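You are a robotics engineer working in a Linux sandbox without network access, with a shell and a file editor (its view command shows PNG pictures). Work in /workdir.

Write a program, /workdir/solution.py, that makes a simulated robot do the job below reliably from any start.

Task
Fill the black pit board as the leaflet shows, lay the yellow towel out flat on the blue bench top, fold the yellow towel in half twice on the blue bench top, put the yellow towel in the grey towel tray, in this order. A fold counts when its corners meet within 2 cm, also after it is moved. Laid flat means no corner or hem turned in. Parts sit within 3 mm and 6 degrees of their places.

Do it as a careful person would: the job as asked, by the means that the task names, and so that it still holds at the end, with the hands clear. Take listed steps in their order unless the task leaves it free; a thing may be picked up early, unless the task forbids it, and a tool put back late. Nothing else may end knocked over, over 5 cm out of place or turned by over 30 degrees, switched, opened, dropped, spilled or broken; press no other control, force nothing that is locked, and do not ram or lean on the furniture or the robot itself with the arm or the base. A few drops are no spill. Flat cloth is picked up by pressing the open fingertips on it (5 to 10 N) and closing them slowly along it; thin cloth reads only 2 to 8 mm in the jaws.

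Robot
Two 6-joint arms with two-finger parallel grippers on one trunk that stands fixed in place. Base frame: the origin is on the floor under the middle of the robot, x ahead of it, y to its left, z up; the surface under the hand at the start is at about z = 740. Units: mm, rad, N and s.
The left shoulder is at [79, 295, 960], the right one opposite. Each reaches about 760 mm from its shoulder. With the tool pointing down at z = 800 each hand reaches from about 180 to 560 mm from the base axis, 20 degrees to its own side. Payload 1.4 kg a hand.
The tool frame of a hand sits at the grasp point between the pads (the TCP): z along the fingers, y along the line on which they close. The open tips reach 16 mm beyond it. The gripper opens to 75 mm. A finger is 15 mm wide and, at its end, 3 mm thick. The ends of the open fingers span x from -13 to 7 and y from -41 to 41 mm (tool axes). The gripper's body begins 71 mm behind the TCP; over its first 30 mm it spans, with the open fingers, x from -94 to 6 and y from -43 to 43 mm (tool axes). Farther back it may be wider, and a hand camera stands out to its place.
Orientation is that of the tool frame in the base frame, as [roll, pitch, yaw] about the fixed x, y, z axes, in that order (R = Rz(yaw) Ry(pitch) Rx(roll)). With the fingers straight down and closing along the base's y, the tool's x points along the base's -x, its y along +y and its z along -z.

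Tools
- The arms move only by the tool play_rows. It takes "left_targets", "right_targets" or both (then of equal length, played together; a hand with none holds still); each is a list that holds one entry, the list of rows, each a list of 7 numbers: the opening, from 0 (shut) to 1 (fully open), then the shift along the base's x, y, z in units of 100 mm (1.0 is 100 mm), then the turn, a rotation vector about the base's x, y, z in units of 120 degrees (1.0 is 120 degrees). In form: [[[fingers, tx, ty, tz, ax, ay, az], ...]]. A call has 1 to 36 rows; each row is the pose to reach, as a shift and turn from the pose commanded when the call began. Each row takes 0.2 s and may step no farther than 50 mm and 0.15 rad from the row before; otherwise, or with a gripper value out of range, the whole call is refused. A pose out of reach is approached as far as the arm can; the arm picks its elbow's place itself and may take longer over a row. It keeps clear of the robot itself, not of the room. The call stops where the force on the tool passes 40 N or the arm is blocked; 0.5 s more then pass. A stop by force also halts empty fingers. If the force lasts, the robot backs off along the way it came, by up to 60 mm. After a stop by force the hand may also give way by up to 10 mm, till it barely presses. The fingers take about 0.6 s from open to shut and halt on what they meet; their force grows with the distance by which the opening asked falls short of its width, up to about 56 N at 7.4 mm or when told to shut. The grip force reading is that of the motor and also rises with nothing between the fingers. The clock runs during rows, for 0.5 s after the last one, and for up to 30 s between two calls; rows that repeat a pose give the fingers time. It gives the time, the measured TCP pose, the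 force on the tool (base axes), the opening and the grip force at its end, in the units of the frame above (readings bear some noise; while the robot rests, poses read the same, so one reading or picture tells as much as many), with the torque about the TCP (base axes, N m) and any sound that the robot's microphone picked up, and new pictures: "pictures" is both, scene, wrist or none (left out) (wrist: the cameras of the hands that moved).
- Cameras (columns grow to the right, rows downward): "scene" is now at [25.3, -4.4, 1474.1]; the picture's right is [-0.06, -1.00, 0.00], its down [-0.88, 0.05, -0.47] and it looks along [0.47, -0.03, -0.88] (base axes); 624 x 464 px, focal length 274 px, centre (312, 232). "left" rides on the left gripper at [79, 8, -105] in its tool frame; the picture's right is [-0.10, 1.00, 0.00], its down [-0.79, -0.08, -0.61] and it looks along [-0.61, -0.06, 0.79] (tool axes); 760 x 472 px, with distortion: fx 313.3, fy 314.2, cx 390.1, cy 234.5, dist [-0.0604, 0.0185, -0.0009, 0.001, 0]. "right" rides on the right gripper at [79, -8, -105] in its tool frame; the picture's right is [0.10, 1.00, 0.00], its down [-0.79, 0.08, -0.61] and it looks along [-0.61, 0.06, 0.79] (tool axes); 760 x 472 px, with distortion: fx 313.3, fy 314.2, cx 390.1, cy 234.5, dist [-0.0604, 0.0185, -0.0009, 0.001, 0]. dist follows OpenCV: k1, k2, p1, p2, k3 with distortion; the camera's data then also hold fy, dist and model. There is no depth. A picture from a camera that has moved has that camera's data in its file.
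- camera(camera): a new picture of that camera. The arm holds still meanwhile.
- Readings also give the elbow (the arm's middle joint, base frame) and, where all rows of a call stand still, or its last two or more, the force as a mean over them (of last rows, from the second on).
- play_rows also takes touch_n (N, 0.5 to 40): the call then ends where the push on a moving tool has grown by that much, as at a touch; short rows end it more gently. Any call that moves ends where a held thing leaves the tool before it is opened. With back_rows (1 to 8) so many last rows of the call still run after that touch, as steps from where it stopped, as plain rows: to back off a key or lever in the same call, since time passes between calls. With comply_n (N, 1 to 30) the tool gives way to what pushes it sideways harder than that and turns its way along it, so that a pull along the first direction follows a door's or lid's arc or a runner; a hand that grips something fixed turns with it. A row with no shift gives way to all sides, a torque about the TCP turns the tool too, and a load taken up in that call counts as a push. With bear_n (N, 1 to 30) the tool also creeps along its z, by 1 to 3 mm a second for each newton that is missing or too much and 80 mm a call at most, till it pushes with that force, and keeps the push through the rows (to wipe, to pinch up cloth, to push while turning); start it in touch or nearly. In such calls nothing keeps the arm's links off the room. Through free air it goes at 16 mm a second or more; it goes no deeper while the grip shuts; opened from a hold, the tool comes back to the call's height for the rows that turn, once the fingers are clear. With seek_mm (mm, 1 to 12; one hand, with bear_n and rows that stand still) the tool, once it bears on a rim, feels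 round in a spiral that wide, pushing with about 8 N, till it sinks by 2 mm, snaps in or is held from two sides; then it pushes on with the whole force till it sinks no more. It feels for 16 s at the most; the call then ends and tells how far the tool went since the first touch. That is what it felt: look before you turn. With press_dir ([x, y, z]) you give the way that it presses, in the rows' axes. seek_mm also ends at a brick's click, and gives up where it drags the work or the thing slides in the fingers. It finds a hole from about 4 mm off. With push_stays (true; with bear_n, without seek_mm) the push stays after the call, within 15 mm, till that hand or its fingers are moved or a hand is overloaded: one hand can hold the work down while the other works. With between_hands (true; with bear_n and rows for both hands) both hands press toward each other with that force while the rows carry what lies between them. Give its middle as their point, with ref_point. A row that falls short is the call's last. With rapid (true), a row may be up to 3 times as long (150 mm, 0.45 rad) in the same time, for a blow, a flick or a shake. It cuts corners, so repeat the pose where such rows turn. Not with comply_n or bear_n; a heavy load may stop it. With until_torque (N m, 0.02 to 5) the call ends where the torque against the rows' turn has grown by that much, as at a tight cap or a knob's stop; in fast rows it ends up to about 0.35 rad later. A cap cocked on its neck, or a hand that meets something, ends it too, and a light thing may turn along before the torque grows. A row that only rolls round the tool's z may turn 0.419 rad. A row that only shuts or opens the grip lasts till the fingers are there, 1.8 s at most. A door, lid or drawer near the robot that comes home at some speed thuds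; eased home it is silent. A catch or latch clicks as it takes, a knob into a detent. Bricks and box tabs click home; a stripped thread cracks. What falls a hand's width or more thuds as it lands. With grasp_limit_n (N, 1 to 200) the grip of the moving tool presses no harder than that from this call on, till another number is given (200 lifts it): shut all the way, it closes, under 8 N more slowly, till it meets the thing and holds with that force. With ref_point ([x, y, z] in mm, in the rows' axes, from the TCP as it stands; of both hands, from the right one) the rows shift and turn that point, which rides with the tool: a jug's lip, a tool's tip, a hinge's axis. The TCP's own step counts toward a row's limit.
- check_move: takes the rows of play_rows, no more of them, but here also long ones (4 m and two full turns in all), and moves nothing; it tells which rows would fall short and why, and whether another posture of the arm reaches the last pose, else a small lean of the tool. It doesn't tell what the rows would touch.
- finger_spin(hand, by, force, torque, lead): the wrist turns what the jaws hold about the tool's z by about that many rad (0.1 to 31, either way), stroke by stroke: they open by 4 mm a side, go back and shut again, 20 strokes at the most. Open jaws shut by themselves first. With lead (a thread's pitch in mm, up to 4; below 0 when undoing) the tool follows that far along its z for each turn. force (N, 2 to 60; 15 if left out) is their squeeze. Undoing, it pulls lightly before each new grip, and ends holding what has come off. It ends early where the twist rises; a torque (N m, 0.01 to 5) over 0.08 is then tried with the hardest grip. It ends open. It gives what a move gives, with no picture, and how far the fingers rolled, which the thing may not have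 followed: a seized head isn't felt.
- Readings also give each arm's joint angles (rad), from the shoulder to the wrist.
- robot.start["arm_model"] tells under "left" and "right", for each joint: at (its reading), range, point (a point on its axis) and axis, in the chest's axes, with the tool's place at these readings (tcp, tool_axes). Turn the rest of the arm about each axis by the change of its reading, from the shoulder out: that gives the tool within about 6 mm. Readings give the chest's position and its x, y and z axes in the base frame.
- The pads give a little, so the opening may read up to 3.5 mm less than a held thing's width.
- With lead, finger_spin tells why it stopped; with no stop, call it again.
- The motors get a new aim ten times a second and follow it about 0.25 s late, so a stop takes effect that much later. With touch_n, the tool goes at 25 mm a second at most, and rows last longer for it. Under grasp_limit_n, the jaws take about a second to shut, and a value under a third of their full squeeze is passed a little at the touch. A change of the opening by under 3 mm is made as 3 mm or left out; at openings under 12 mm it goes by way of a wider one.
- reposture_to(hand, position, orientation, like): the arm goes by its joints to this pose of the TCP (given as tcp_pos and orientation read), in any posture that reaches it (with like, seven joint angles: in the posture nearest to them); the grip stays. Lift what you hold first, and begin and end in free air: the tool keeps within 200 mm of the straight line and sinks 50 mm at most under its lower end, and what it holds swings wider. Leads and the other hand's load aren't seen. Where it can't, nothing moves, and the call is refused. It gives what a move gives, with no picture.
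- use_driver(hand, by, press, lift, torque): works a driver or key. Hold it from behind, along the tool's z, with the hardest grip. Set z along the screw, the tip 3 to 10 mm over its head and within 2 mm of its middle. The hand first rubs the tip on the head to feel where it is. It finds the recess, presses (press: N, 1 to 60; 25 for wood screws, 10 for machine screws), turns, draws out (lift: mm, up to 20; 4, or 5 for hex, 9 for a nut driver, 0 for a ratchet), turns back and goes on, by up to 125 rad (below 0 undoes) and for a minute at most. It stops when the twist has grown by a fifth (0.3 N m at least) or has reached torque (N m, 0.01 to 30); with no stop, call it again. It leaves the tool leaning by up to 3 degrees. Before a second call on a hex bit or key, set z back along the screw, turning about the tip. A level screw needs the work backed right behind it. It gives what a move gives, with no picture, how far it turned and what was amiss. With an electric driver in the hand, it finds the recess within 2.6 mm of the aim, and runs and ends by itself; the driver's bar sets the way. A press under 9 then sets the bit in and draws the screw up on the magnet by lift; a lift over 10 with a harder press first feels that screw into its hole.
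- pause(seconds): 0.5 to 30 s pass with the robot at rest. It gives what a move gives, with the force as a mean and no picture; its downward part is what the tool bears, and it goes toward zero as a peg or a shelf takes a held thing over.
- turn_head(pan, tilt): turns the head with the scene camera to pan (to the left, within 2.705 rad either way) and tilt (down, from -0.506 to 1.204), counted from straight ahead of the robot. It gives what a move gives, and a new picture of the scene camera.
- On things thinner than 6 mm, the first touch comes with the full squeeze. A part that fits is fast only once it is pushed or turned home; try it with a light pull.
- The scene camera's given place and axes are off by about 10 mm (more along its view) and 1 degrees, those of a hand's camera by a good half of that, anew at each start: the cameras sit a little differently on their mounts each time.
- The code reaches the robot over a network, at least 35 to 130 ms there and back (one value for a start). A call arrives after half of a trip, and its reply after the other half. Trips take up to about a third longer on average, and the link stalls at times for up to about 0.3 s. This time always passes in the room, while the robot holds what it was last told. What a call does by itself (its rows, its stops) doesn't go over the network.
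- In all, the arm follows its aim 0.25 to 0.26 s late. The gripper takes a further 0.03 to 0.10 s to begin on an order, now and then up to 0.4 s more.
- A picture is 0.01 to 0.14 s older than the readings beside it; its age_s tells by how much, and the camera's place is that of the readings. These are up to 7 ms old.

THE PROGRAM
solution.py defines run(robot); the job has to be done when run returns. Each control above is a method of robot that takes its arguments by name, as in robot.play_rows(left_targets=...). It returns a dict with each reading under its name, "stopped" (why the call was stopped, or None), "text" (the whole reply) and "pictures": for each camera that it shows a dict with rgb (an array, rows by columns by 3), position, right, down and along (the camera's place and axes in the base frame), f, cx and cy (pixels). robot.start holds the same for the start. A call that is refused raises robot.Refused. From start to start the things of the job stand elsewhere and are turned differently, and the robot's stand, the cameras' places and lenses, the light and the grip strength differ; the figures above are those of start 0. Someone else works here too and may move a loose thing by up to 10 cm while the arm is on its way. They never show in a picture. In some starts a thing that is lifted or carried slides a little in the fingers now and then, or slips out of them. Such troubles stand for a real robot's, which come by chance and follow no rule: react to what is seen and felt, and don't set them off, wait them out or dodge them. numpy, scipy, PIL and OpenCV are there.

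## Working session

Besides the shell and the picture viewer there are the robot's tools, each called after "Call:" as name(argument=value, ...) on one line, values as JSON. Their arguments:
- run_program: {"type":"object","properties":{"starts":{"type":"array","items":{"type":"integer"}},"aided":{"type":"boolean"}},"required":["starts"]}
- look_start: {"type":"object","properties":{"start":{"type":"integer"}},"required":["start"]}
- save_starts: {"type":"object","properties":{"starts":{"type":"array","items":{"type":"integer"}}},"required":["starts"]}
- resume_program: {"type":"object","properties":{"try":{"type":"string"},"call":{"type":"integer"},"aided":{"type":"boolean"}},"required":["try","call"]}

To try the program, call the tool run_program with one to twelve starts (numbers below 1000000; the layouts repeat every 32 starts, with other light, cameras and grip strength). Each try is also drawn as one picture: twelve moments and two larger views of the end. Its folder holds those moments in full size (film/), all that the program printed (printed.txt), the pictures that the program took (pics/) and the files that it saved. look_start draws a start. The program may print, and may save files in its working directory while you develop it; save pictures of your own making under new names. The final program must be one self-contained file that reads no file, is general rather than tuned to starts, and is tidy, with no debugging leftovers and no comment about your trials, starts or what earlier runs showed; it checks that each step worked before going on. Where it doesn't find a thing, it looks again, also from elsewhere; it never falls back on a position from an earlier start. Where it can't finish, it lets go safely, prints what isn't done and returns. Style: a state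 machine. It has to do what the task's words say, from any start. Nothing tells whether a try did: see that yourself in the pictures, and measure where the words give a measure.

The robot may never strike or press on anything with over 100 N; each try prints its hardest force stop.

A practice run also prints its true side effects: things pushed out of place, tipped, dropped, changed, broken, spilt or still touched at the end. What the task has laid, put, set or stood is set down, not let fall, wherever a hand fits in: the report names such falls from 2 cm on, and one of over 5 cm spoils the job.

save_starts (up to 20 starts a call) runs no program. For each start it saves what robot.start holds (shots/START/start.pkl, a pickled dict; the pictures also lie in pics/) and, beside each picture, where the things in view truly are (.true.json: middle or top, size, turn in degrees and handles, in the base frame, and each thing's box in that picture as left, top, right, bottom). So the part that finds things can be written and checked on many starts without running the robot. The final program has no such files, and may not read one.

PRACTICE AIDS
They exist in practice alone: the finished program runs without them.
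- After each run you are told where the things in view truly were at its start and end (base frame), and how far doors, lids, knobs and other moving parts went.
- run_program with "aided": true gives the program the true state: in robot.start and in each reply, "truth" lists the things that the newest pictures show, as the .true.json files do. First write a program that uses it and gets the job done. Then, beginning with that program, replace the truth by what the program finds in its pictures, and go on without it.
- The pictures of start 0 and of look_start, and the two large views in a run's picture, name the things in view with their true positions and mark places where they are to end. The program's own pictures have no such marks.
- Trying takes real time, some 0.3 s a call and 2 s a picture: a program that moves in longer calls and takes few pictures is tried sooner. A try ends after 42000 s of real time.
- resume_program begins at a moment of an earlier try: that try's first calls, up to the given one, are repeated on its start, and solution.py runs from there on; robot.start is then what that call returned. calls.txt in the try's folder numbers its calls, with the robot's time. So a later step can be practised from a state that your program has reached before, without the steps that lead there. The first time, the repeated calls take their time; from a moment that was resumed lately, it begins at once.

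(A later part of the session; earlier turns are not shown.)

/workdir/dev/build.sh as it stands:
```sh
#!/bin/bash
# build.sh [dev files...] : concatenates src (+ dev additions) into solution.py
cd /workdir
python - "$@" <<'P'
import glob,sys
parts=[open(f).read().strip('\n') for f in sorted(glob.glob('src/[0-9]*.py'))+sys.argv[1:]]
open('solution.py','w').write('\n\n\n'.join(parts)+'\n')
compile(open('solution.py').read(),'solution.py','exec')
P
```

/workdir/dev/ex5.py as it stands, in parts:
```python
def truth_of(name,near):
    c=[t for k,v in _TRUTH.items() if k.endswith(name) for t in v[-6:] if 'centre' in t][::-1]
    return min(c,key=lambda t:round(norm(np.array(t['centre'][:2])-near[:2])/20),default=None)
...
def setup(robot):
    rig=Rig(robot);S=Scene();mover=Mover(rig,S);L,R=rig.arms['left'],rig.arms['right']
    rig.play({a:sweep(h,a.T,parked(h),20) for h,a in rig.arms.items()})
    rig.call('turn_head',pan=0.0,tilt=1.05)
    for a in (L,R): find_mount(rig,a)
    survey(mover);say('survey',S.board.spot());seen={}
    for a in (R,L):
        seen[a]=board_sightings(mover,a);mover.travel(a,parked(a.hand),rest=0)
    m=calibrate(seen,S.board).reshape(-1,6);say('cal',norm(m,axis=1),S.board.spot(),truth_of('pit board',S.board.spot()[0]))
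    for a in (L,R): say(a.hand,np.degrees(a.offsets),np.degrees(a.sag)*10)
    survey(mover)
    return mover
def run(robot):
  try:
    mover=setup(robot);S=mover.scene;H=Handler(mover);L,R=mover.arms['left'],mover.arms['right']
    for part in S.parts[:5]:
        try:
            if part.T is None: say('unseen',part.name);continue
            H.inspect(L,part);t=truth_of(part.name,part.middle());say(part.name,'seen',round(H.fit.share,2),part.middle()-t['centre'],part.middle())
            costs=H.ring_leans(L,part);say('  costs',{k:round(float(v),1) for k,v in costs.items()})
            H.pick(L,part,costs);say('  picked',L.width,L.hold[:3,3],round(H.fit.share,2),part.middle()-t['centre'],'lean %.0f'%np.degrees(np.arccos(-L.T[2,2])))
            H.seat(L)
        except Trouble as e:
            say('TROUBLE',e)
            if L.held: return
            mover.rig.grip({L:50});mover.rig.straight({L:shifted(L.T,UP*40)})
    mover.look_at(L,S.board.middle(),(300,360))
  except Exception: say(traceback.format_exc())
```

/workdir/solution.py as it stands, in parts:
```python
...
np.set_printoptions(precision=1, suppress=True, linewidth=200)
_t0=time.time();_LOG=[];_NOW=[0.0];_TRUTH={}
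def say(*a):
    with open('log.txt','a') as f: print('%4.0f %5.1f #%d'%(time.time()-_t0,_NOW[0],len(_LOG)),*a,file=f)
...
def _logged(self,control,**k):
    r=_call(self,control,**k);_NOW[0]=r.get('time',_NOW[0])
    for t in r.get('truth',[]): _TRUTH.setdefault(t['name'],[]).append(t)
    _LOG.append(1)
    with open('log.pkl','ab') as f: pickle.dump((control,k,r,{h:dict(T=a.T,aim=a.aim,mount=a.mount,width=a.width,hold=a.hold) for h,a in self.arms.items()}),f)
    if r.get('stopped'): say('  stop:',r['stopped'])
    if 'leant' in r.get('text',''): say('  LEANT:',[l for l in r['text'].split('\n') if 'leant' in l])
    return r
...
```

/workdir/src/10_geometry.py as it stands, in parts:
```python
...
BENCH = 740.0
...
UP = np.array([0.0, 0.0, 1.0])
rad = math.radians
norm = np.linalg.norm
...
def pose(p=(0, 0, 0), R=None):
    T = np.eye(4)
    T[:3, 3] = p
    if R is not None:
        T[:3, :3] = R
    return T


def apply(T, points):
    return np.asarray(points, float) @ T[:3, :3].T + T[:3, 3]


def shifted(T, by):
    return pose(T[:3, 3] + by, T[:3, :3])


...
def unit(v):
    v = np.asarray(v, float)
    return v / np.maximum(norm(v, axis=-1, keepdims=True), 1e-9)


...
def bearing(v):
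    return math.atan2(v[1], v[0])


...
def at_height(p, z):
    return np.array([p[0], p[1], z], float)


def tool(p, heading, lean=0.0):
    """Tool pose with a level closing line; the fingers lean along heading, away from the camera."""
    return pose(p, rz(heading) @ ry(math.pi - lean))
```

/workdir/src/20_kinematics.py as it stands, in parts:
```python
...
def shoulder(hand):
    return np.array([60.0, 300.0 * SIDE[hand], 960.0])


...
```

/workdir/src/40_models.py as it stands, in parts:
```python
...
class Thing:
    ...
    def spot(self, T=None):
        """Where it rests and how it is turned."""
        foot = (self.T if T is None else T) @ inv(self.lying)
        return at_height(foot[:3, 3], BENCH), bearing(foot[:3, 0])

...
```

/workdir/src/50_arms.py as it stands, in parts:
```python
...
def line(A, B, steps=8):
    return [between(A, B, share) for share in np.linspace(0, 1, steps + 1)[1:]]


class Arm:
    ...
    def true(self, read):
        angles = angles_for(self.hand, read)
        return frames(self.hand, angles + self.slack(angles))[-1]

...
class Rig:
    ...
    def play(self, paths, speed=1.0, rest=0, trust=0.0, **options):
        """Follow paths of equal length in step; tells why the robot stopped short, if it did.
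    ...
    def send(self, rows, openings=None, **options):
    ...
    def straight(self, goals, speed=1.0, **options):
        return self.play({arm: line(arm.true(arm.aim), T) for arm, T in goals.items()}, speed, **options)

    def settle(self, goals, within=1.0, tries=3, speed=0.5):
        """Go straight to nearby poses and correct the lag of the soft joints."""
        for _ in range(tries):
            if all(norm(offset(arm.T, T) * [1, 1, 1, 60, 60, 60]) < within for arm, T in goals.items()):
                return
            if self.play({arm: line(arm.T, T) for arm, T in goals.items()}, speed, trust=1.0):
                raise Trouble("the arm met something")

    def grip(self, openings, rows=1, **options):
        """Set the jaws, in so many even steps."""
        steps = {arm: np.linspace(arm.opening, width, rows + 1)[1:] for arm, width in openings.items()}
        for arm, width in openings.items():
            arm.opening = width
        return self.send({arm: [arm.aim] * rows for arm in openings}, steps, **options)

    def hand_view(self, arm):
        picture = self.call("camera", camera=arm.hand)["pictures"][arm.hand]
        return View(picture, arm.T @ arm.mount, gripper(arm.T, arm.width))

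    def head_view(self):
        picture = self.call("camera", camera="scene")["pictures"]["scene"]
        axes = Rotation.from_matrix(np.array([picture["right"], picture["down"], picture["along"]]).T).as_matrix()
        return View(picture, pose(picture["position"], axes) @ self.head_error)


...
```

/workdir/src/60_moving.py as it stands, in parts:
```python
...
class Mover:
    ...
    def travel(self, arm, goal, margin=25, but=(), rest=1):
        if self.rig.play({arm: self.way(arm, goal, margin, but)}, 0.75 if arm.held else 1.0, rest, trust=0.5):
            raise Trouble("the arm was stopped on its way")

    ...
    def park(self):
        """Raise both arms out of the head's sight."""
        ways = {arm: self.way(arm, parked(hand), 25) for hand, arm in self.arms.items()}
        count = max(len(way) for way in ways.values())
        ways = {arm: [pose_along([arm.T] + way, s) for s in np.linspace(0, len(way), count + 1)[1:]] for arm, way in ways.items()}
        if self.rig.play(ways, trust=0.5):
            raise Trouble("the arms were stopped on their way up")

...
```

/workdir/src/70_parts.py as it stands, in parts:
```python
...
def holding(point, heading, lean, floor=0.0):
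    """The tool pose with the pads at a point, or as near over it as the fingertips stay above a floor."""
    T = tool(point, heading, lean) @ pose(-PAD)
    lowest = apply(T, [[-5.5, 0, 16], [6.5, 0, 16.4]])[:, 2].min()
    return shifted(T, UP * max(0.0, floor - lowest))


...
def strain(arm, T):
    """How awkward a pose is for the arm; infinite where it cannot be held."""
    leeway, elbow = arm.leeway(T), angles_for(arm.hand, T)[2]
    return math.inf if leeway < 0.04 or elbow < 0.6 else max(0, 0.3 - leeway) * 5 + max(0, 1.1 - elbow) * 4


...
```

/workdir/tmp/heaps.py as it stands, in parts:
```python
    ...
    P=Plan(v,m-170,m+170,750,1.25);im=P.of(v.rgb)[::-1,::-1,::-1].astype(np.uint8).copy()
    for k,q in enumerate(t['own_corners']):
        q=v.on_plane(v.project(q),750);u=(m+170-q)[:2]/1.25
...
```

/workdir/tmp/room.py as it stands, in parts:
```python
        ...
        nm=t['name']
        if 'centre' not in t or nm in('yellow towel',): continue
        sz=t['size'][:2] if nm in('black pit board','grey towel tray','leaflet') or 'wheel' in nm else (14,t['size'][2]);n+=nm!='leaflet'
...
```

```bash
cd /workdir; python - <<'P'
s=open('dev/ex5.py').read()
open('dev/common.py','w').write(s[:s.index('def run(robot)')])
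P
cat > dev/ex6.py <<'P'
START=int(os.getcwd().split('start')[-1].split('_')[0])
def towel(mover,label,hands=()):
    rig=mover.rig;rig.head_view()
    t=_TRUTH['yellow towel'][-1];c=np.array(t['own_corners'])+mover.shift
    say(label,'open',t['lies_open'],'top',t['top_z'],c.round().astype(int).tolist(),'sides',norm(c-np.roll(c,1,0),axis=1).round())
    for a in hands: rig.hand_view(a)
    return c
def tip(p,heading,lean,z=0):
    return holding(at_height(p,BENCH-50),heading,rad(lean),BENCH+z) if 0 else shifted(tool(at_height(p,BENCH+z),heading,rad(lean))@pose([-6.5*np.clip(lean/15,-.85,1),0,-16.2]),0)
def state(arms): return [(a.hand[0],round(float(apply(a.T,[6.5,0,16.2])[2]-BENCH),1),a.width,a.force.tolist()) for a in arms]
def pinch(mover,goals,opening,force=5,rows=8):
    rig=mover.rig
    for a,T in goals.items():
        a.opening=opening;mover.travel(a,shifted(T,UP*45),margin=15,but=(mover.scene.heap,),rest=0)
    rig.settle({a:shifted(T,UP*16) for a,T in goals.items()},tries=1)
    rig.settle({a:shifted(T,UP*10) for a,T in goals.items()},tries=1)
    rig.send({a:[a.aim]*6 for a in goals},bear_n=force,press_dir=[0,0,-1]);say('  bear',state(goals),_LAST[0]['text'][-250:].replace('\n','|'))
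    for a in goals: a.aim=a.read
    rig.hand_view(list(goals)[0])
    rig.grip({a:0 for a in goals},rows,bear_n=force,press_dir=[0,0,-1]);say('  shut',state(goals))
    for a in goals: a.aim=a.read
def release(mover,arms,opening=45):
    rig=mover.rig
    rig.grip({a:opening for a in arms},4)
    rig.straight({a:shifted(a.T,UP*60) for a in arms},0.5)
def along(rig,paths,speed,**k):
    P={}
    for a,path in paths.items():
        pts=[a.true(a.aim)]+path;P[a]=[T for A,B in zip(pts,pts[1:]) for T in line(A,B,4)]
    s=rig.play(P,speed,**k);say('  moved',state(paths))
def run(robot):
  try:
    mover=setup(robot);S=mover.scene;rig=mover.rig;L,R=mover.arms['left'],mover.arms['right']
    mover.shift=(S.board.spot()[0]-truth_of('pit board',S.board.spot()[0])['centre'])*[1,1,0];say('shift',mover.shift)
    V=START//32;lay=START%32
    yc,x0={1:(45,372),10:(-130,340),11:(-60,305)}[lay];half=128
    c=towel(mover,'start');mid=c.mean(0)
    def inward(k): return unit((unit(c[(k+1)%4]-c[k])+unit(c[k-1]-c[k]))*[1,1,0])
    u=unit((c[2]-c[1])*[1,1,0]);h1=bearing(u)-(rad(10) if lay!=10 else rad(25))
    pinch(mover,{L:tip(c[1]+u*16,h1,40)},44)
    if norm((c[2]-shoulder('right'))[:2])>660:
        along(rig,{L:[shifted(L.T,[-10,5,40]),shifted(L.T,[-90,70,90])]},0.4)
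        c=towel(mover,'dragged',[L])
    else: along(rig,{L:[shifted(L.T,[0,25,40]),shifted(L.T,[10,70,70])]},0.4);c=towel(mover,'raised',[L])
    w=inward(2);pinch(mover,{R:tip(c[2]+w*22,np.clip(bearing(-w),rad(-10),rad(30)),42)},44)
    along(rig,{R:[shifted(R.T,[-10,0,50])]},0.4)
    def pair(x,z,half=half): return {L:tip([x,yc+half],rad(-25),42,z),R:tip([x,yc-half],rad(25),42,z)}
    def go(keys,speed,**k): along(rig,{a:[pair(*key)[a] for key in keys] for a in (L,R)},speed,**k)
    go([(x0+100,200,half-15),(x0+10,330,half)],0.6,rest=2);c=towel(mover,'hanging',[L,R])
    go([(x0,270),(x0+60,190),(x0+170,90),(x0+255,25),(x0+275,8)],0.5);c=towel(mover,'laid',[L,R])
    release(mover,[L,R]);mover.park();c=towel(mover,'flat');S.heap=None
    # first fold
    a,b=(c[1]+c[0])/2,(c[2]+c[3])/2;u=unit((b-a)*[1,1,0]);hd=bearing(u);inset=[25,35,18][V%3];op=[40,50,30][V%3]
    G={L:tip(a+u*inset,hd,25),R:tip(b-u*inset,hd+math.pi,25)};say('strain',[strain(k,T) for k,T in G.items()])
    pinch(mover,G,op);n=np.cross(u,UP)
    def both(keys,speed,**k): along(rig,{k:[shifted(T,n*x+UP*z) for x,z in keys] for k,T in G.items()},speed,**k)
    both([(0,60),(0,150)],0.4,rest=1);towel(mover,'ridge',[L])
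    both([(20,120),(70,55),(115,20),(135,8)],0.4);towel(mover,'over',[L])
    release(mover,[L,R]);mover.park();c=towel(mover,'once');say('miss',norm(c[0]-c[1]),norm(c[2]-c[3]))
    # second fold
    m=c.mean(0)+n*70;arm=L if m[1]>0 else R;u=unit((c[2]+c[3]-c[0]-c[1])*[1,1,0]);hd=bearing(np.cross(UP,u))
    G={arm:tip(m,hd,10)};pinch(mover,G,[50,75,60][V%3],[6,10,10][V%3]);n=u*(1 if arm is R else -1)
    both([(0,60),(0,150)],0.4,rest=1);towel(mover,'ridge2',[arm])
    both([(20,120),(70,55),(115,25),(135,12)],0.4);towel(mover,'over2',[arm])
    release(mover,[arm]);mover.park();c=towel(mover,'twice');say('miss',cdist(c,c).max())
  except Exception: say(traceback.format_exc())
P
python - <<'P'
s=open('/workdir/dev/hook.py').read()
s=s.replace("_TRUTH={}","_TRUTH={};_LAST=[None]").replace("    _LOG.append(1)","    _LOG.append(1);_LAST[0]=r")
open('/workdir/dev/hook.py','w').write(s)
s=open('/workdir/dev/ex6.py').read()
s=s.replace("holding(at_height(p,BENCH-50),heading,rad(lean),BENCH+z) if 0 else ","").replace("def both(keys,speed,**k): along(rig,{k:[shifted(T,n*x+UP*z) for x,z in keys] for k,T in G.items()},speed,**k)","def both(keys,speed,**k): along(rig,{q:[shifted(T,n*x+UP*z) for x,z in keys] for q,T in G.items()},speed,**k)")
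open('/workdir/dev/ex6.py','w').write(s)
P
dev/build.sh dev/hook.py dev/common.py dev/ex6.py
```

```text
(no output)
```

Call:
run_program(starts=[1,33,10,43], aided=true)

```text
start 1: the program ran to its end; ended at 180 s after 94 calls; force stops 0; side effects: none; picture: runs/010_start1/film.png
truly, at the start (base frame, mm): black pit board middle [580.0, 337.0, 763.0], turned -154.0 degrees; red wheel nut middle [366.0, 477.0, 750.0], turned 8.0 degrees; red wheel nut middle [472.0, 564.0, 750.0], turned -87.0 degrees; blue wheel nut middle [356.0, 359.0, 750.0], turned 19.0 degrees; blue wheel nut middle [420.0, 636.0, 750.0], turned 39.0 degrees; wheel nut socket middle [389.0, 247.0, 761.0], turned 28.0 degrees; orange paint marker middle [355.0, -227.0, 747.0], turned 2.0 degrees; green valve tool middle [347.0, -69.0, 746.0], turned 160.0 degrees; tyre pressure tester middle [425.0, -207.0, 747.0], turned -9.0 degrees; yellow towel middle [589.0, -4.0, 759.0], its own corners [[558.0, 65.0, 743.0], [474.0, -20.0, 743.0], [722.0, -113.0, 743.0], [623.0, 96.0, 744.0]], 38% lying open; tray top [567.0, -243.0, 744.0], turned -89.0 degrees; grey towel tray middle [567.0, -243.0, 752.0], turned -89.0 degrees
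truly, at the end (base frame, mm): black pit board middle [580.0, 337.0, 763.0], turned -154.0 degrees; red wheel nut middle [366.0, 477.0, 750.0], turned 8.0 degrees; red wheel nut middle [472.0, 564.0, 750.0], turned -87.0 degrees; blue wheel nut middle [356.0, 359.0, 750.0], turned 19.0 degrees; blue wheel nut middle [420.0, 636.0, 750.0], turned 39.0 degrees; wheel nut socket middle [389.0, 247.0, 761.0], turned 28.0 degrees; orange paint marker middle [355.0, -227.0, 747.0], turned 2.0 degrees; green valve tool middle [347.0, -69.0, 746.0], turned 168.0 degrees; tyre pressure tester middle [425.0, -207.0, 747.0], turned -9.0 degrees; yellow towel middle [465.0, 114.0, 757.0], its own corners [[536.0, 136.0, 743.0], [542.0, 118.0, 747.0], [492.0, 18.0, 754.0], [496.0, 22.0, 747.0]], 24% lying open; blue bench top top [648.0, 80.0, 740.0], turned -90.0 degrees; tray top [574.0, -242.0, 744.0], turned -91.0 degrees

start 33: the program ran to its end; ended at 108 s after 62 calls; force stops 0; side effects: none; picture: runs/010_start33/film.png
truly, at the start (base frame, mm): black pit board middle [580.0, 337.0, 763.0], turned -154.0 degrees; red wheel nut middle [366.0, 477.0, 750.0], turned 8.0 degrees; red wheel nut middle [472.0, 564.0, 750.0], turned -87.0 degrees; blue wheel nut middle [356.0, 359.0, 750.0], turned 19.0 degrees; blue wheel nut middle [420.0, 636.0, 750.0], turned 39.0 degrees; wheel nut socket middle [389.0, 247.0, 761.0], turned 28.0 degrees; orange paint marker middle [355.0, -227.0, 747.0], turned 2.0 degrees; green valve tool middle [347.0, -69.0, 746.0], turned 160.0 degrees; tyre pressure tester middle [425.0, -207.0, 747.0], turned -9.0 degrees; yellow towel middle [589.0, -4.0, 759.0], its own corners [[558.0, 65.0, 743.0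], [474.0, -20.0, 743.0], [722.0, -113.0, 743.0], [623.0, 95.0, 744.0]], 38% lying open; blue bench top top [648.0, 80.0, 740.0], turned -90.0 degrees; tray top [567.0, -243.0, 744.0], turned -89.0 degrees; grey towel tray middle [567.0, -243.0, 752.0], turned -89.0 degrees
truly, at the end (base frame, mm): black pit board middle [580.0, 337.0, 763.0], turned -154.0 degrees; blue wheel nut middle [356.0, 359.0, 750.0], turned 19.0 degrees; blue wheel nut middle [420.0, 636.0, 750.0], turned 39.0 degrees; wheel nut socket middle [389.0, 247.0, 761.0], turned 28.0 degrees; orange paint marker middle [355.0, -227.0, 747.0], turned 2.0 degrees; green valve tool middle [347.0, -69.0, 746.0], turned 160.0 degrees; tyre pressure tester middle [425.0, -207.0, 747.0], turned -9.0 degrees; yellow towel middle [507.0, 161.0, 751.0], its own corners [[428.0, 298.0, 758.0], [683.0, 165.0, 750.0], [408.0, 176.0, 743.0], [590.0, 142.0, 743.0]], 42% lying open; blue bench top top [648.0, 80.0, 740.0], turned -90.0 degrees; tray top [574.0, -242.0, 744.0], turned -91.0 degrees; leaflet middle [851.0, 330.0, 873.0], turned -88.0 degrees

start 10: the program ran to its end; ended at 108 s after 59 calls; force stops 1, the hardest at 40 N; side effects: none; picture: runs/010_start10/film.png
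truly, at the start (base frame, mm): black pit board middle [480.0, 262.0, 763.0], turned -83.0 degrees; red wheel nut middle [278.0, 167.0, 750.0], turned -141.0 degrees; red wheel nut middle [320.0, 269.0, 750.0], turned -58.0 degrees; blue wheel nut middle [189.0, 201.0, 750.0], turned -12.0 degrees; blue wheel nut middle [323.0, 36.0, 750.0], turned -165.0 degrees; wheel nut socket middle [205.0, -104.0, 761.0], turned -108.0 degrees; orange paint marker middle [332.0, -525.0, 747.0], turned 3.0 degrees; green valve tool middle [268.0, -201.0, 746.0], turned 160.0 degrees; tyre pressure tester middle [314.0, -335.0, 747.0], turned -14.0 degrees; yellow towel middle [499.0, -157.0, 757.0], its own corners [[447.0, -99.0, 743.0], [383.0, -203.0, 743.0], [630.0, -193.0, 743.0], [575.0, -35.0, 745.0]], 41% lying open; tray top [533.0, -473.0, 744.0], turned -93.0 degrees; grey towel tray middle [533.0, -473.0, 752.0], turned -93.0 degrees
truly, at the end (base frame, mm): black pit board middle [480.0, 262.0, 763.0], turned -83.0 degrees; red wheel nut middle [278.0, 167.0, 750.0], turned -141.0 degrees; red wheel nut middle [320.0, 269.0, 750.0], turned -58.0 degrees; blue wheel nut middle [189.0, 201.0, 750.0], turned -12.0 degrees; blue wheel nut middle [323.0, 36.0, 750.0], turned -165.0 degrees; wheel nut socket middle [205.0, -104.0, 761.0], turned -108.0 degrees; green valve tool middle [268.0, -201.0, 746.0], turned 160.0 degrees; tyre pressure tester middle [314.0, -335.0, 747.0], turned -14.0 degrees; yellow towel middle [521.0, -9.0, 755.0], its own corners [[436.0, 17.0, 744.0], [647.0, -35.0, 800.0], [450.0, 31.0, 743.0], [557.0, -84.0, 745.0]], 36% lying open; blue bench top top [498.0, -120.0, 740.0], turned -90.0 degrees; tray top [533.0, -473.0, 744.0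], turned -93.0 degrees; leaflet middle [718.0, 186.0, 873.0], turned -81.0 degrees; grey towel tray middle [533.0, -473.0, 752.0], turned -93.0 degrees

start 43: the program ran to its end; ended at 96 s after 60 calls; force stops 0; side effects: pk towel is still touched; picture: runs/010_start43/film.png
truly, at the start (base frame, mm): black pit board middle [463.0, 277.0, 763.0], turned -78.0 degrees; red wheel nut middle [232.0, 344.0, 750.0], turned -162.0 degrees; red wheel nut middle [196.0, 78.0, 750.0], turned 74.0 degrees; blue wheel nut middle [275.0, 89.0, 750.0], turned 71.0 degrees; blue wheel nut middle [313.0, 475.0, 750.0], turned 7.0 degrees; wheel nut socket middle [309.0, 214.0, 761.0], turned 151.0 degrees; orange paint marker middle [198.0, -388.0, 747.0], turned -10.0 degrees; green valve tool middle [257.0, -230.0, 746.0], turned 153.0 degrees; tyre pressure tester middle [307.0, -385.0, 747.0], turned 22.0 degrees; yellow towel middle [394.0, 20.0, 758.0], its own corners [[351.0, 64.0, 743.0], [290.0, -35.0, 743.0], [552.0, -21.0, 743.0], [379.0, 130.0, 744.0]], 37% lying open; blue bench top top [498.0, -20.0, 740.0], turned -90.0 degrees; tray top [545.0, -379.0, 744.0], turned -73.0 degrees; leaflet middle [680.0, 292.0, 873.0], turned -88.0 degrees; grey towel tray middle [545.0, -379.0, 752.0], turned -73.0 degrees
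truly, at the end (base frame, mm): black pit board middle [463.0, 277.0, 763.0], turned -78.0 degrees; red wheel nut middle [232.0, 344.0, 750.0], turned -162.0 degrees; red wheel nut middle [196.0, 78.0, 750.0], turned 74.0 degrees; blue wheel nut middle [275.0, 89.0, 750.0], turned 71.0 degrees; wheel nut socket middle [309.0, 214.0, 761.0], turned 151.0 degrees; orange paint marker middle [198.0, -388.0, 747.0], turned -10.0 degrees; green valve tool middle [257.0, -230.0, 746.0], turned 153.0 degrees; tyre pressure tester middle [307.0, -385.0, 747.0], turned 22.0 degrees; yellow towel middle [396.0, 14.0, 757.0], its own corners [[351.0, 64.0, 743.0], [291.0, -44.0, 743.0], [494.0, -95.0, 757.0], [401.0, 151.0, 745.0]], 41% lying open; tray top [545.0, -379.0, 744.0], turned -73.0 degrees; leaflet middle [680.0, 293.0, 873.0], turned -88.0 degrees; grey towel tray middle [545.0, -379.0, 752.0], turned -73.0 degrees
```

```bash
cd /workdir; for s in 1 33 10 43; do echo == $s; tail -n +5 runs/010_start$s/log.txt | cut -c1-$([ $s = 1 ] && echo 330 || echo 170) | grep -v '^  File\|^    '; done
```

```text
== 1
 121  46.1 #32 shift [-4.1  2.5 -0. ]
 129  46.1 #33 start open 0.38 top 797.0 [[554, 67, 743], [470, -18, 743], [718, -111, 743], [619, 98, 744]] sides [ 72. 120. 265. 231.]
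 165  58.3 #37   bear [('l', 7.5, 44.0, [-0.7, -0.4, 2.5])] 581, 0.003]|right_elbow: [-107.9, -301.9, 1145.2]|left joints allow a turn about the tool's z of: [2.094, -1.92]|chest position: [-0.1, -0.2, 960.1]|chest axes: [[1.0, 0.0, 0.0001], [0.0, 1.0, 0.0], [-0.0001, 0.0, 1.0]]|head pan, tilt: [0.002, 1.049]
 277  70.2 #39   shut [('l', 4.4, 4.4, [-1.1, 1.2, 5.9])]
 303  72.8 #40   moved [('l', 59.8, 4.3, [0.6, -1.2, -0.8])]
 305  72.8 #41 dragged open 0.51 top 807.0 [[556, 98, 743], [376, 54, 795], [592, -125, 743], [651, 108, 744]] sides [ 96. 192. 285. 240.]
 373  80.7 #46   bear [('r', 23.4, 44.0, [-2.0, 0.1, 5.9])] .95, 0.51]|right_elbow: [270.9, -204.1, 1118.1]|right joints allow a turn about the tool's z of: [1.571, -2.618]|chest position: [-0.2, -0.2, 960.1]|chest axes: [[1.0, 0.0, 0.0001], [0.0, 1.0, 0.0], [-0.0001, 0.0, 1.0]]|head pan, tilt: [0.002, 1.049]
 437  88.4 #48   shut [('r', 1.2, 3.2, [-2.4, -1.2, 6.1])]
 451  89.8 #49   moved [('r', 16.9, 3.1, [-0.4, 0.2, -0.9])]
 482  93.8 #50   moved [('l', 296.3, 4.2, [-0.3, -2.8, 0.3]), ('r', 299.7, 3.0, [0.6, 3.0, 0.3])]
 484  93.8 #51 hanging open 0.11 top 1047.0 [[356, 185, 770], [340, 174, 1033], [370, -68, 1037], [391, -103, 772]] sides [290. 264. 244. 268.]
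 535  99.0 #54   moved [('l', 3.4, 4.2, [0.3, -1.7, 5.0]), ('r', 4.1, 3.0, [-3.7, -0.4, 3.5])]
 538  99.0 #55 laid open 0.82 top 765.0 [[397, 196, 747], [624, 165, 748], [645, -70, 745], [439, -92, 743]] sides [291. 229. 236. 207.]
 591 106.4 #61 flat open 0.94 top 768.0 [[405, 204, 748], [698, 174, 746], [664, -105, 750], [425, -84, 743]] sides [289. 295. 281. 240.]
 591 106.4 #61 strain [np.float64(0.33547809249011085), np.float64(0.9596846437294504)]
 628 118.2 #66   bear [('l', 1.2, 39.8, [-0.7, 0.8, 3.4]), ('r', 2.8, 39.7, [0.0, -0.6, 2.3])] w a turn about the tool's z of: [0.524, -1.222]|right joints allow a turn about the tool's z of: [0.698, -0.873]|chest position: [-0.2, -0.2, 960.1]|chest axes: [[1.0, 0.0, 0.0001], [0.0, 1.0, 0.0], [-0.0001, 0.0, 1.0]]|head pan, tilt:
 711 125.5 #68   shut [('l', 0.4, 4.6, [-1.6, 0.5, 6.3]), ('r', 1.3, 4.4, [0.6, -0.1, 6.2])]
 757 129.3 #69   moved [('l', 133.2, 4.3, [-0.9, -0.7, 1.0]), ('r', 205.5, 4.3, [-1.1, 0.8, -1.0])]
 758 129.3 #70 ridge open 0.14 top 958.0 [[536, 170, 747], [562, 149, 748], [555, -111, 840], [530, -99, 807]] sides [276.  33. 276.  43.]
 797 133.7 #72   moved [('l', 7.0, 4.4, [1.8, 0.6, 7.4]), ('r', 7.8, 4.3, [0.6, -0.8, 7.8])]
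 798 133.7 #73 over open 0.42 top 774.0 [[542, 196, 743], [553, 180, 753], [506, -108, 756], [515, -97, 749]] sides [294.  22. 292.  16.]
 903 145.7 #78 once open 0.52 top 759.0 [[549, 195, 743], [559, 179, 753], [512, -109, 756], [521, -98, 749]] sides [294.  21. 292.  16.]
 903 145.7 #78 miss 21.354156504062622 15.84297951775486
 932 153.3 #82   bear [('l', 4.9, 49.6, [-1.1, 0.6, 2.9])] 52, 0.028]|right_elbow: [-112.9, -283.9, 1139.2]|left joints allow a turn about the tool's z of: [2.443, -1.571]|chest position: [-0.2, -0.2, 960.1]|chest axes: [[1.0, 0.0, 0.0001], [0.0, 1.0, 0.0], [-0.0001, 0.0, 1.0]]|head pan, tilt: [0.002, 1.049]
1073 166.0 #84   shut [('l', 4.0, 7.7, [-0.6, 0.3, 7.2])]
1102 168.8 #85   moved [('l', 125.1, 7.3, [0.0, 0.0, 0.1])]
1103 168.8 #86 ridge2 open 0.18 top 887.0 [[521, 107, 743], [529, 90, 747], [473, -17, 747], [488, 7, 743]] sides [105.  19. 121.  29.]
1143 172.0 #88   moved [('l', 11.0, 7.6, [0.5, -2.5, 8.8])]
1145 172.0 #89 over2 open 0.22 top 788.0 [[533, 139, 743], [539, 122, 748], [482, 19, 769], [491, 40, 761]] sides [109.  19. 120.  24.]
1210 179.4 #94 twice open 0.24 top 782.0 [[532, 138, 743], [538, 120, 747], [488, 20, 754], [492, 24, 747]] sides [121.  19. 112.   9.]
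1210 179.4 #94 miss 126.41598000252975
== 33
 132  47.6 #32 shift [-3.6  2.  -0. ]
 139  47.6 #33 start open 0.38 top 797.0 [[554, 67, 743], [470, -18, 743], [718, -111, 743], [619, 97, 744]] sides [ 72. 120. 265. 230.]
 178  59.8 #37   bear [('l', 7.2, 44.1, [-1.1, 1.5, 2.5])]  1.597, 0.005]|right_elbow: [-110.9, -305.0, 1142.0]|left joints allow a turn about the tool's z of: [2.094, -1
 270  69.1 #39   shut [('l', 3.8, 2.9, [-1.6, 1.2, 7.1])]
 295  71.7 #40   moved [('l', 59.2, 2.9, [-0.1, -0.2, 0.5])]
 297  71.7 #41 dragged open 0.51 top 806.0 [[554, 99, 743], [379, 49, 795], [593, -125, 743], [651, 108, 744]] sides [ 97. 189. 281. 240.]
 367  79.7 #46   bear [('r', 23.4, 44.1, [-1.5, -0.7, 3.5])]  1.955, 0.51]|right_elbow: [270.8, -205.0, 1118.1]|right joints allow a turn about the tool's z of: [1.571, -
 406  83.8 #48   shut [('r', 1.5, 0.0, [-1.4, -1.1, 3.8])]
 418  85.2 #49   moved [('r', 24.0, 0.0, [1.0, 0.4, -0.1])]
 455  89.2 #50   moved [('l', 292.7, 2.9, [0.4, -0.1, -1.0]), ('r', 303.1, 0.0, [-0.1, -0.3, 0.4])]
 457  89.2 #51 hanging open 0.26 top 1039.0 [[328, 221, 770], [342, 187, 1030], [320, 223, 786], [519, 127, 744]] sides [214. 263. 248. 225.]
 505  94.4 #54   moved [('l', 3.2, 2.7, [-3.2, -0.5, 4.5]), ('r', -2.6, 0.0, [-6.2, -1.3, 4.0])]
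 507  94.4 #55 laid open 0.41 top 777.0 [[423, 299, 758], [625, 177, 746], [404, 178, 743], [586, 144, 743]] sides [225. 236. 221. 185.]
 561 102.5 #61 flat open 0.42 top 776.0 [[424, 300, 758], [679, 167, 750], [404, 178, 743], [586, 144, 743]] sides [225. 288. 275. 185.]
 561 102.5 #61 strain [inf, inf]
 573 107.5 #62 Traceback (most recent call last):
<run_path>.Trouble: there is no clear way for the arm

== 10
 147  54.9 #32 shift [-17.7   3.4  -0. ]
 157  54.9 #33 start open 0.41 top 796.0 [[429, -96, 743], [365, -200, 743], [612, -190, 743], [557, -32, 745]] sides [143. 122. 247. 167.]
 204  67.9 #37   bear [('l', 11.2, 44.1, [0.1, 0.1, 2.8])] 77, 1.553, -0.002]|right_elbow: [-110.1, -298.0, 1143.9]|left joints allow a turn about the tool's z of: [2.618
 278  75.6 #39   shut [('l', 3.3, 3.0, [-1.4, 1.4, 5.5])]
 297  77.6 #40   moved [('l', 34.7, 3.0, [0.7, -1.7, -0.8])]
 299  77.6 #41 raised open 0.39 top 798.0 [[430, -70, 743], [369, -125, 764], [607, -221, 743], [562, -30, 745]] sides [138.  85. 257. 196.]
 385  85.4 #46   bear [('r', 2.1, 44.1, [-2.3, -0.7, 3.4])] 845, 0.34]|right_elbow: [274.9, -247.0, 1131.1]|right joints allow a turn about the tool's z of: [1.745, -1.04
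 467  93.7 #48   shut [('r', -0.4, 0.0, [-1.2, -0.4, 5.6])]
 477  95.1 #49   moved [('r', 14.1, 0.0, [1.5, 0.2, -0.4])]
 510  99.3 #50   moved [('l', 290.8, 3.0, [-0.7, 0.7, -1.3]), ('r', 294.5, 0.0, [0.2, 0.0, 0.0])]
 512  99.3 #51 hanging open 0.26 top 1040.0 [[337, 21, 773], [315, 20, 1023], [352, 24, 794], [485, -47, 745]] sides [165. 251. 232. 159.]
 569 104.7 #54   moved [('l', 13.1, 3.0, [-6.3, 2.1, 6.3]), ('r', -5.7, 0.0, [-6.9, -0.1, 11.6])]
 572 104.7 #55 laid open 0.35 top 783.0 [[410, 16, 745], [598, 1, 757], [424, 31, 743], [534, -77, 745]] sides [155. 189. 177. 154.]
 590 106.4 #58   stop: stopped in row 1 (right hand): the force on the tool passed its limit at 40 N (the readings are from after the stop); the commanded pose is now the
 603 107.8 #59 Traceback (most recent call last):
<run_path>.Trouble: there is no clear way for the arm

== 43
 132  48.0 #30 shift [-16.   12.8  -0. ]
 139  48.0 #31 start open 0.37 top 796.0 [[335, 77, 743], [274, -22, 743], [536, -8, 743], [363, 143, 744]] sides [ 72. 116. 262. 230.]
 154  58.9 #35   bear [('l', 79.1, 43.9, [-0.4, 1.0, 0.5])]  0.674, 1.614, -0.009]|right_elbow: [-109.9, -308.0, 1143.0]|left joints allow a turn about the tool's z of: [
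 158  60.0 #37   shut [('l', 78.4, 38.0, [-0.8, -0.2, 0.2])]
 163  62.0 #38   moved [('l', 146.0, 0.0, [0.9, -0.5, 0.1])]
 164  62.0 #39 raised open 0.37 top 796.0 [[335, 77, 743], [274, -22, 743], [536, -8, 743], [363, 143, 744]] sides [ 72. 116. 262. 230.]
 199  70.1 #44   bear [('r', 1.9, 43.9, [-1.3, -1.1, 3.7])] 2.096, 0.749]|right_elbow: [244.2, -154.0, 1113.0]|right joints allow a turn about the tool's z of: [1.222, -0
 238  74.0 #46   shut [('r', 0.3, 5.0, [-1.8, -1.2, 5.5])]
 253  75.4 #47   moved [('r', 24.2, 4.6, [1.1, 0.1, -0.7])]
 269  77.1 #48   stop: stopped in row 6 (right hand): the held thing left the tool; the commanded pose is now the measured one
 269  77.1 #48   moved [('l', 170.4, 0.0, [0.8, -1.0, 0.8]), ('r', 91.6, 0.0, [1.3, 1.3, -0.6])]
 270  77.1 #49 hanging open 0.41 top 794.0 [[335, 77, 743], [275, -31, 743], [478, -82, 757], [385, 164, 745]] sides [100. 124. 210. 263.]
 288  84.1 #52   moved [('l', 10.5, 0.0, [-3.0, 1.4, 1.6]), ('r', 9.9, 0.0, [-0.9, 0.2, -0.4])]
 289  84.1 #53 laid open 0.41 top 794.0 [[335, 77, 743], [275, -31, 743], [478, -82, 757], [385, 164, 745]] sides [100. 124. 210. 263.]
 311  91.6 #59 flat open 0.41 top 794.0 [[335, 77, 743], [275, -31, 743], [478, -82, 757], [385, 164, 745]] sides [100. 124. 210. 263.]
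 311  91.6 #59 strain [0, inf]
 324  95.6 #60 Traceback (most recent call last):
<run_path>.Trouble: there is no clear way for the arm
```

```bash
cd /workdir; cat > dev/story.py <<'P'
"""story.py run lo hi [cols] : montage of a run's pictures (head pictures cropped round the towel)"""
import sys,glob,cv2,numpy as np,os
run,lo,hi=sys.argv[1],int(sys.argv[2]),int(sys.argv[3]);cols=int(sys.argv[4]) if len(sys.argv)>4 else 5;kind=sys.argv[5] if len(sys.argv)>5 else ''
W,H=1750//cols,int(1750//cols*.68);ims=[]
for f in sorted(glob.glob(f'/workdir/runs/{run}/pics/*{kind}.png')):
    n=int(os.path.basename(f).split('_')[0])
    if not lo<=n<=hi: continue
    im=cv2.imread(f)
    im=im[110:340,145:483] if 'scene' in f else im[::-1,::-1][40:,62:-62]
    im=cv2.resize(im,(W,H),interpolation=cv2.INTER_CUBIC if 'scene' in f else cv2.INTER_AREA).copy();cv2.putText(im,os.path.basename(f)[:-4],(2,14),0,.5,(0,255,255),1);ims.append(im)
M=np.zeros((-(-len(ims)//cols)*H,cols*W,3),np.uint8)
for k,i in enumerate(ims): M[k//cols*H:k//cols*H+H,k%cols*W:k%cols*W+W]=i
cv2.imwrite('/workdir/tmp/a.png',M);print(len(ims))
P
python dev/story.py 010_start1 34 100 5
```

```text
21
```

View /workdir/tmp/a.png

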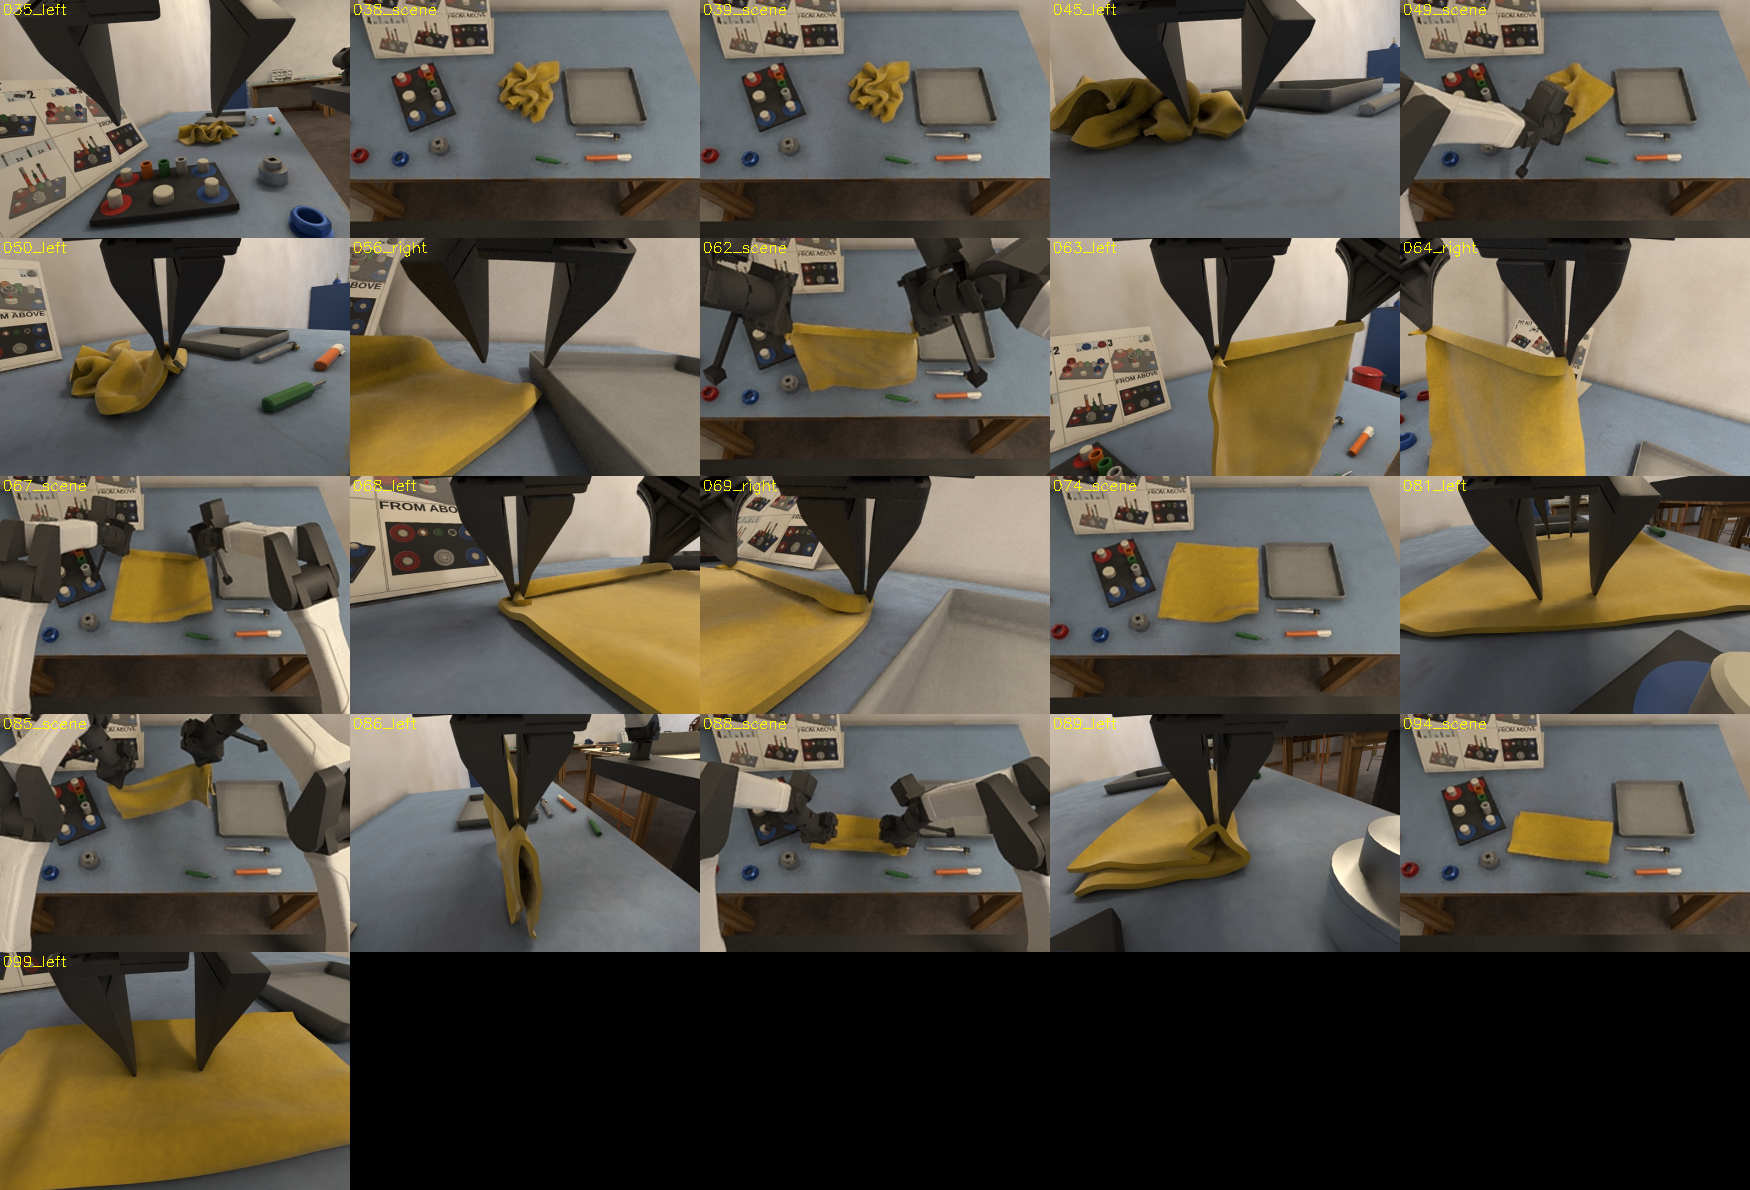

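```bash
cd /workdir; python dev/story.py 010_start1 100 200 5; cp tmp/a.png tmp/b.png; python dev/story.py 010_start43 37 65 5; python -c "
import cv2,numpy as np
cv2.imwrite('/workdir/tmp/a.png',np.vstack([cv2.imread('/workdir/tmp/b.png'),cv2.imread('/workdir/tmp/a.png')]))"; sed -n '34,42p;82,86p' runs/010_start1/calls.txt | cut -c1-200
```

```text
5
11
34 54.8 s play_rows
35 55.7 s play_rows
36 56.5 s play_rows
37 58.3 s play_rows
38 58.4 s camera
39 70.2 s play_rows
40 72.8 s play_rows
41 72.9 s camera
42 73.0 s camera
82 153.3 s play_rows
83 153.4 s camera
84 166.0 s play_rows
85 168.8 s play_rows
86 168.9 s camera
```

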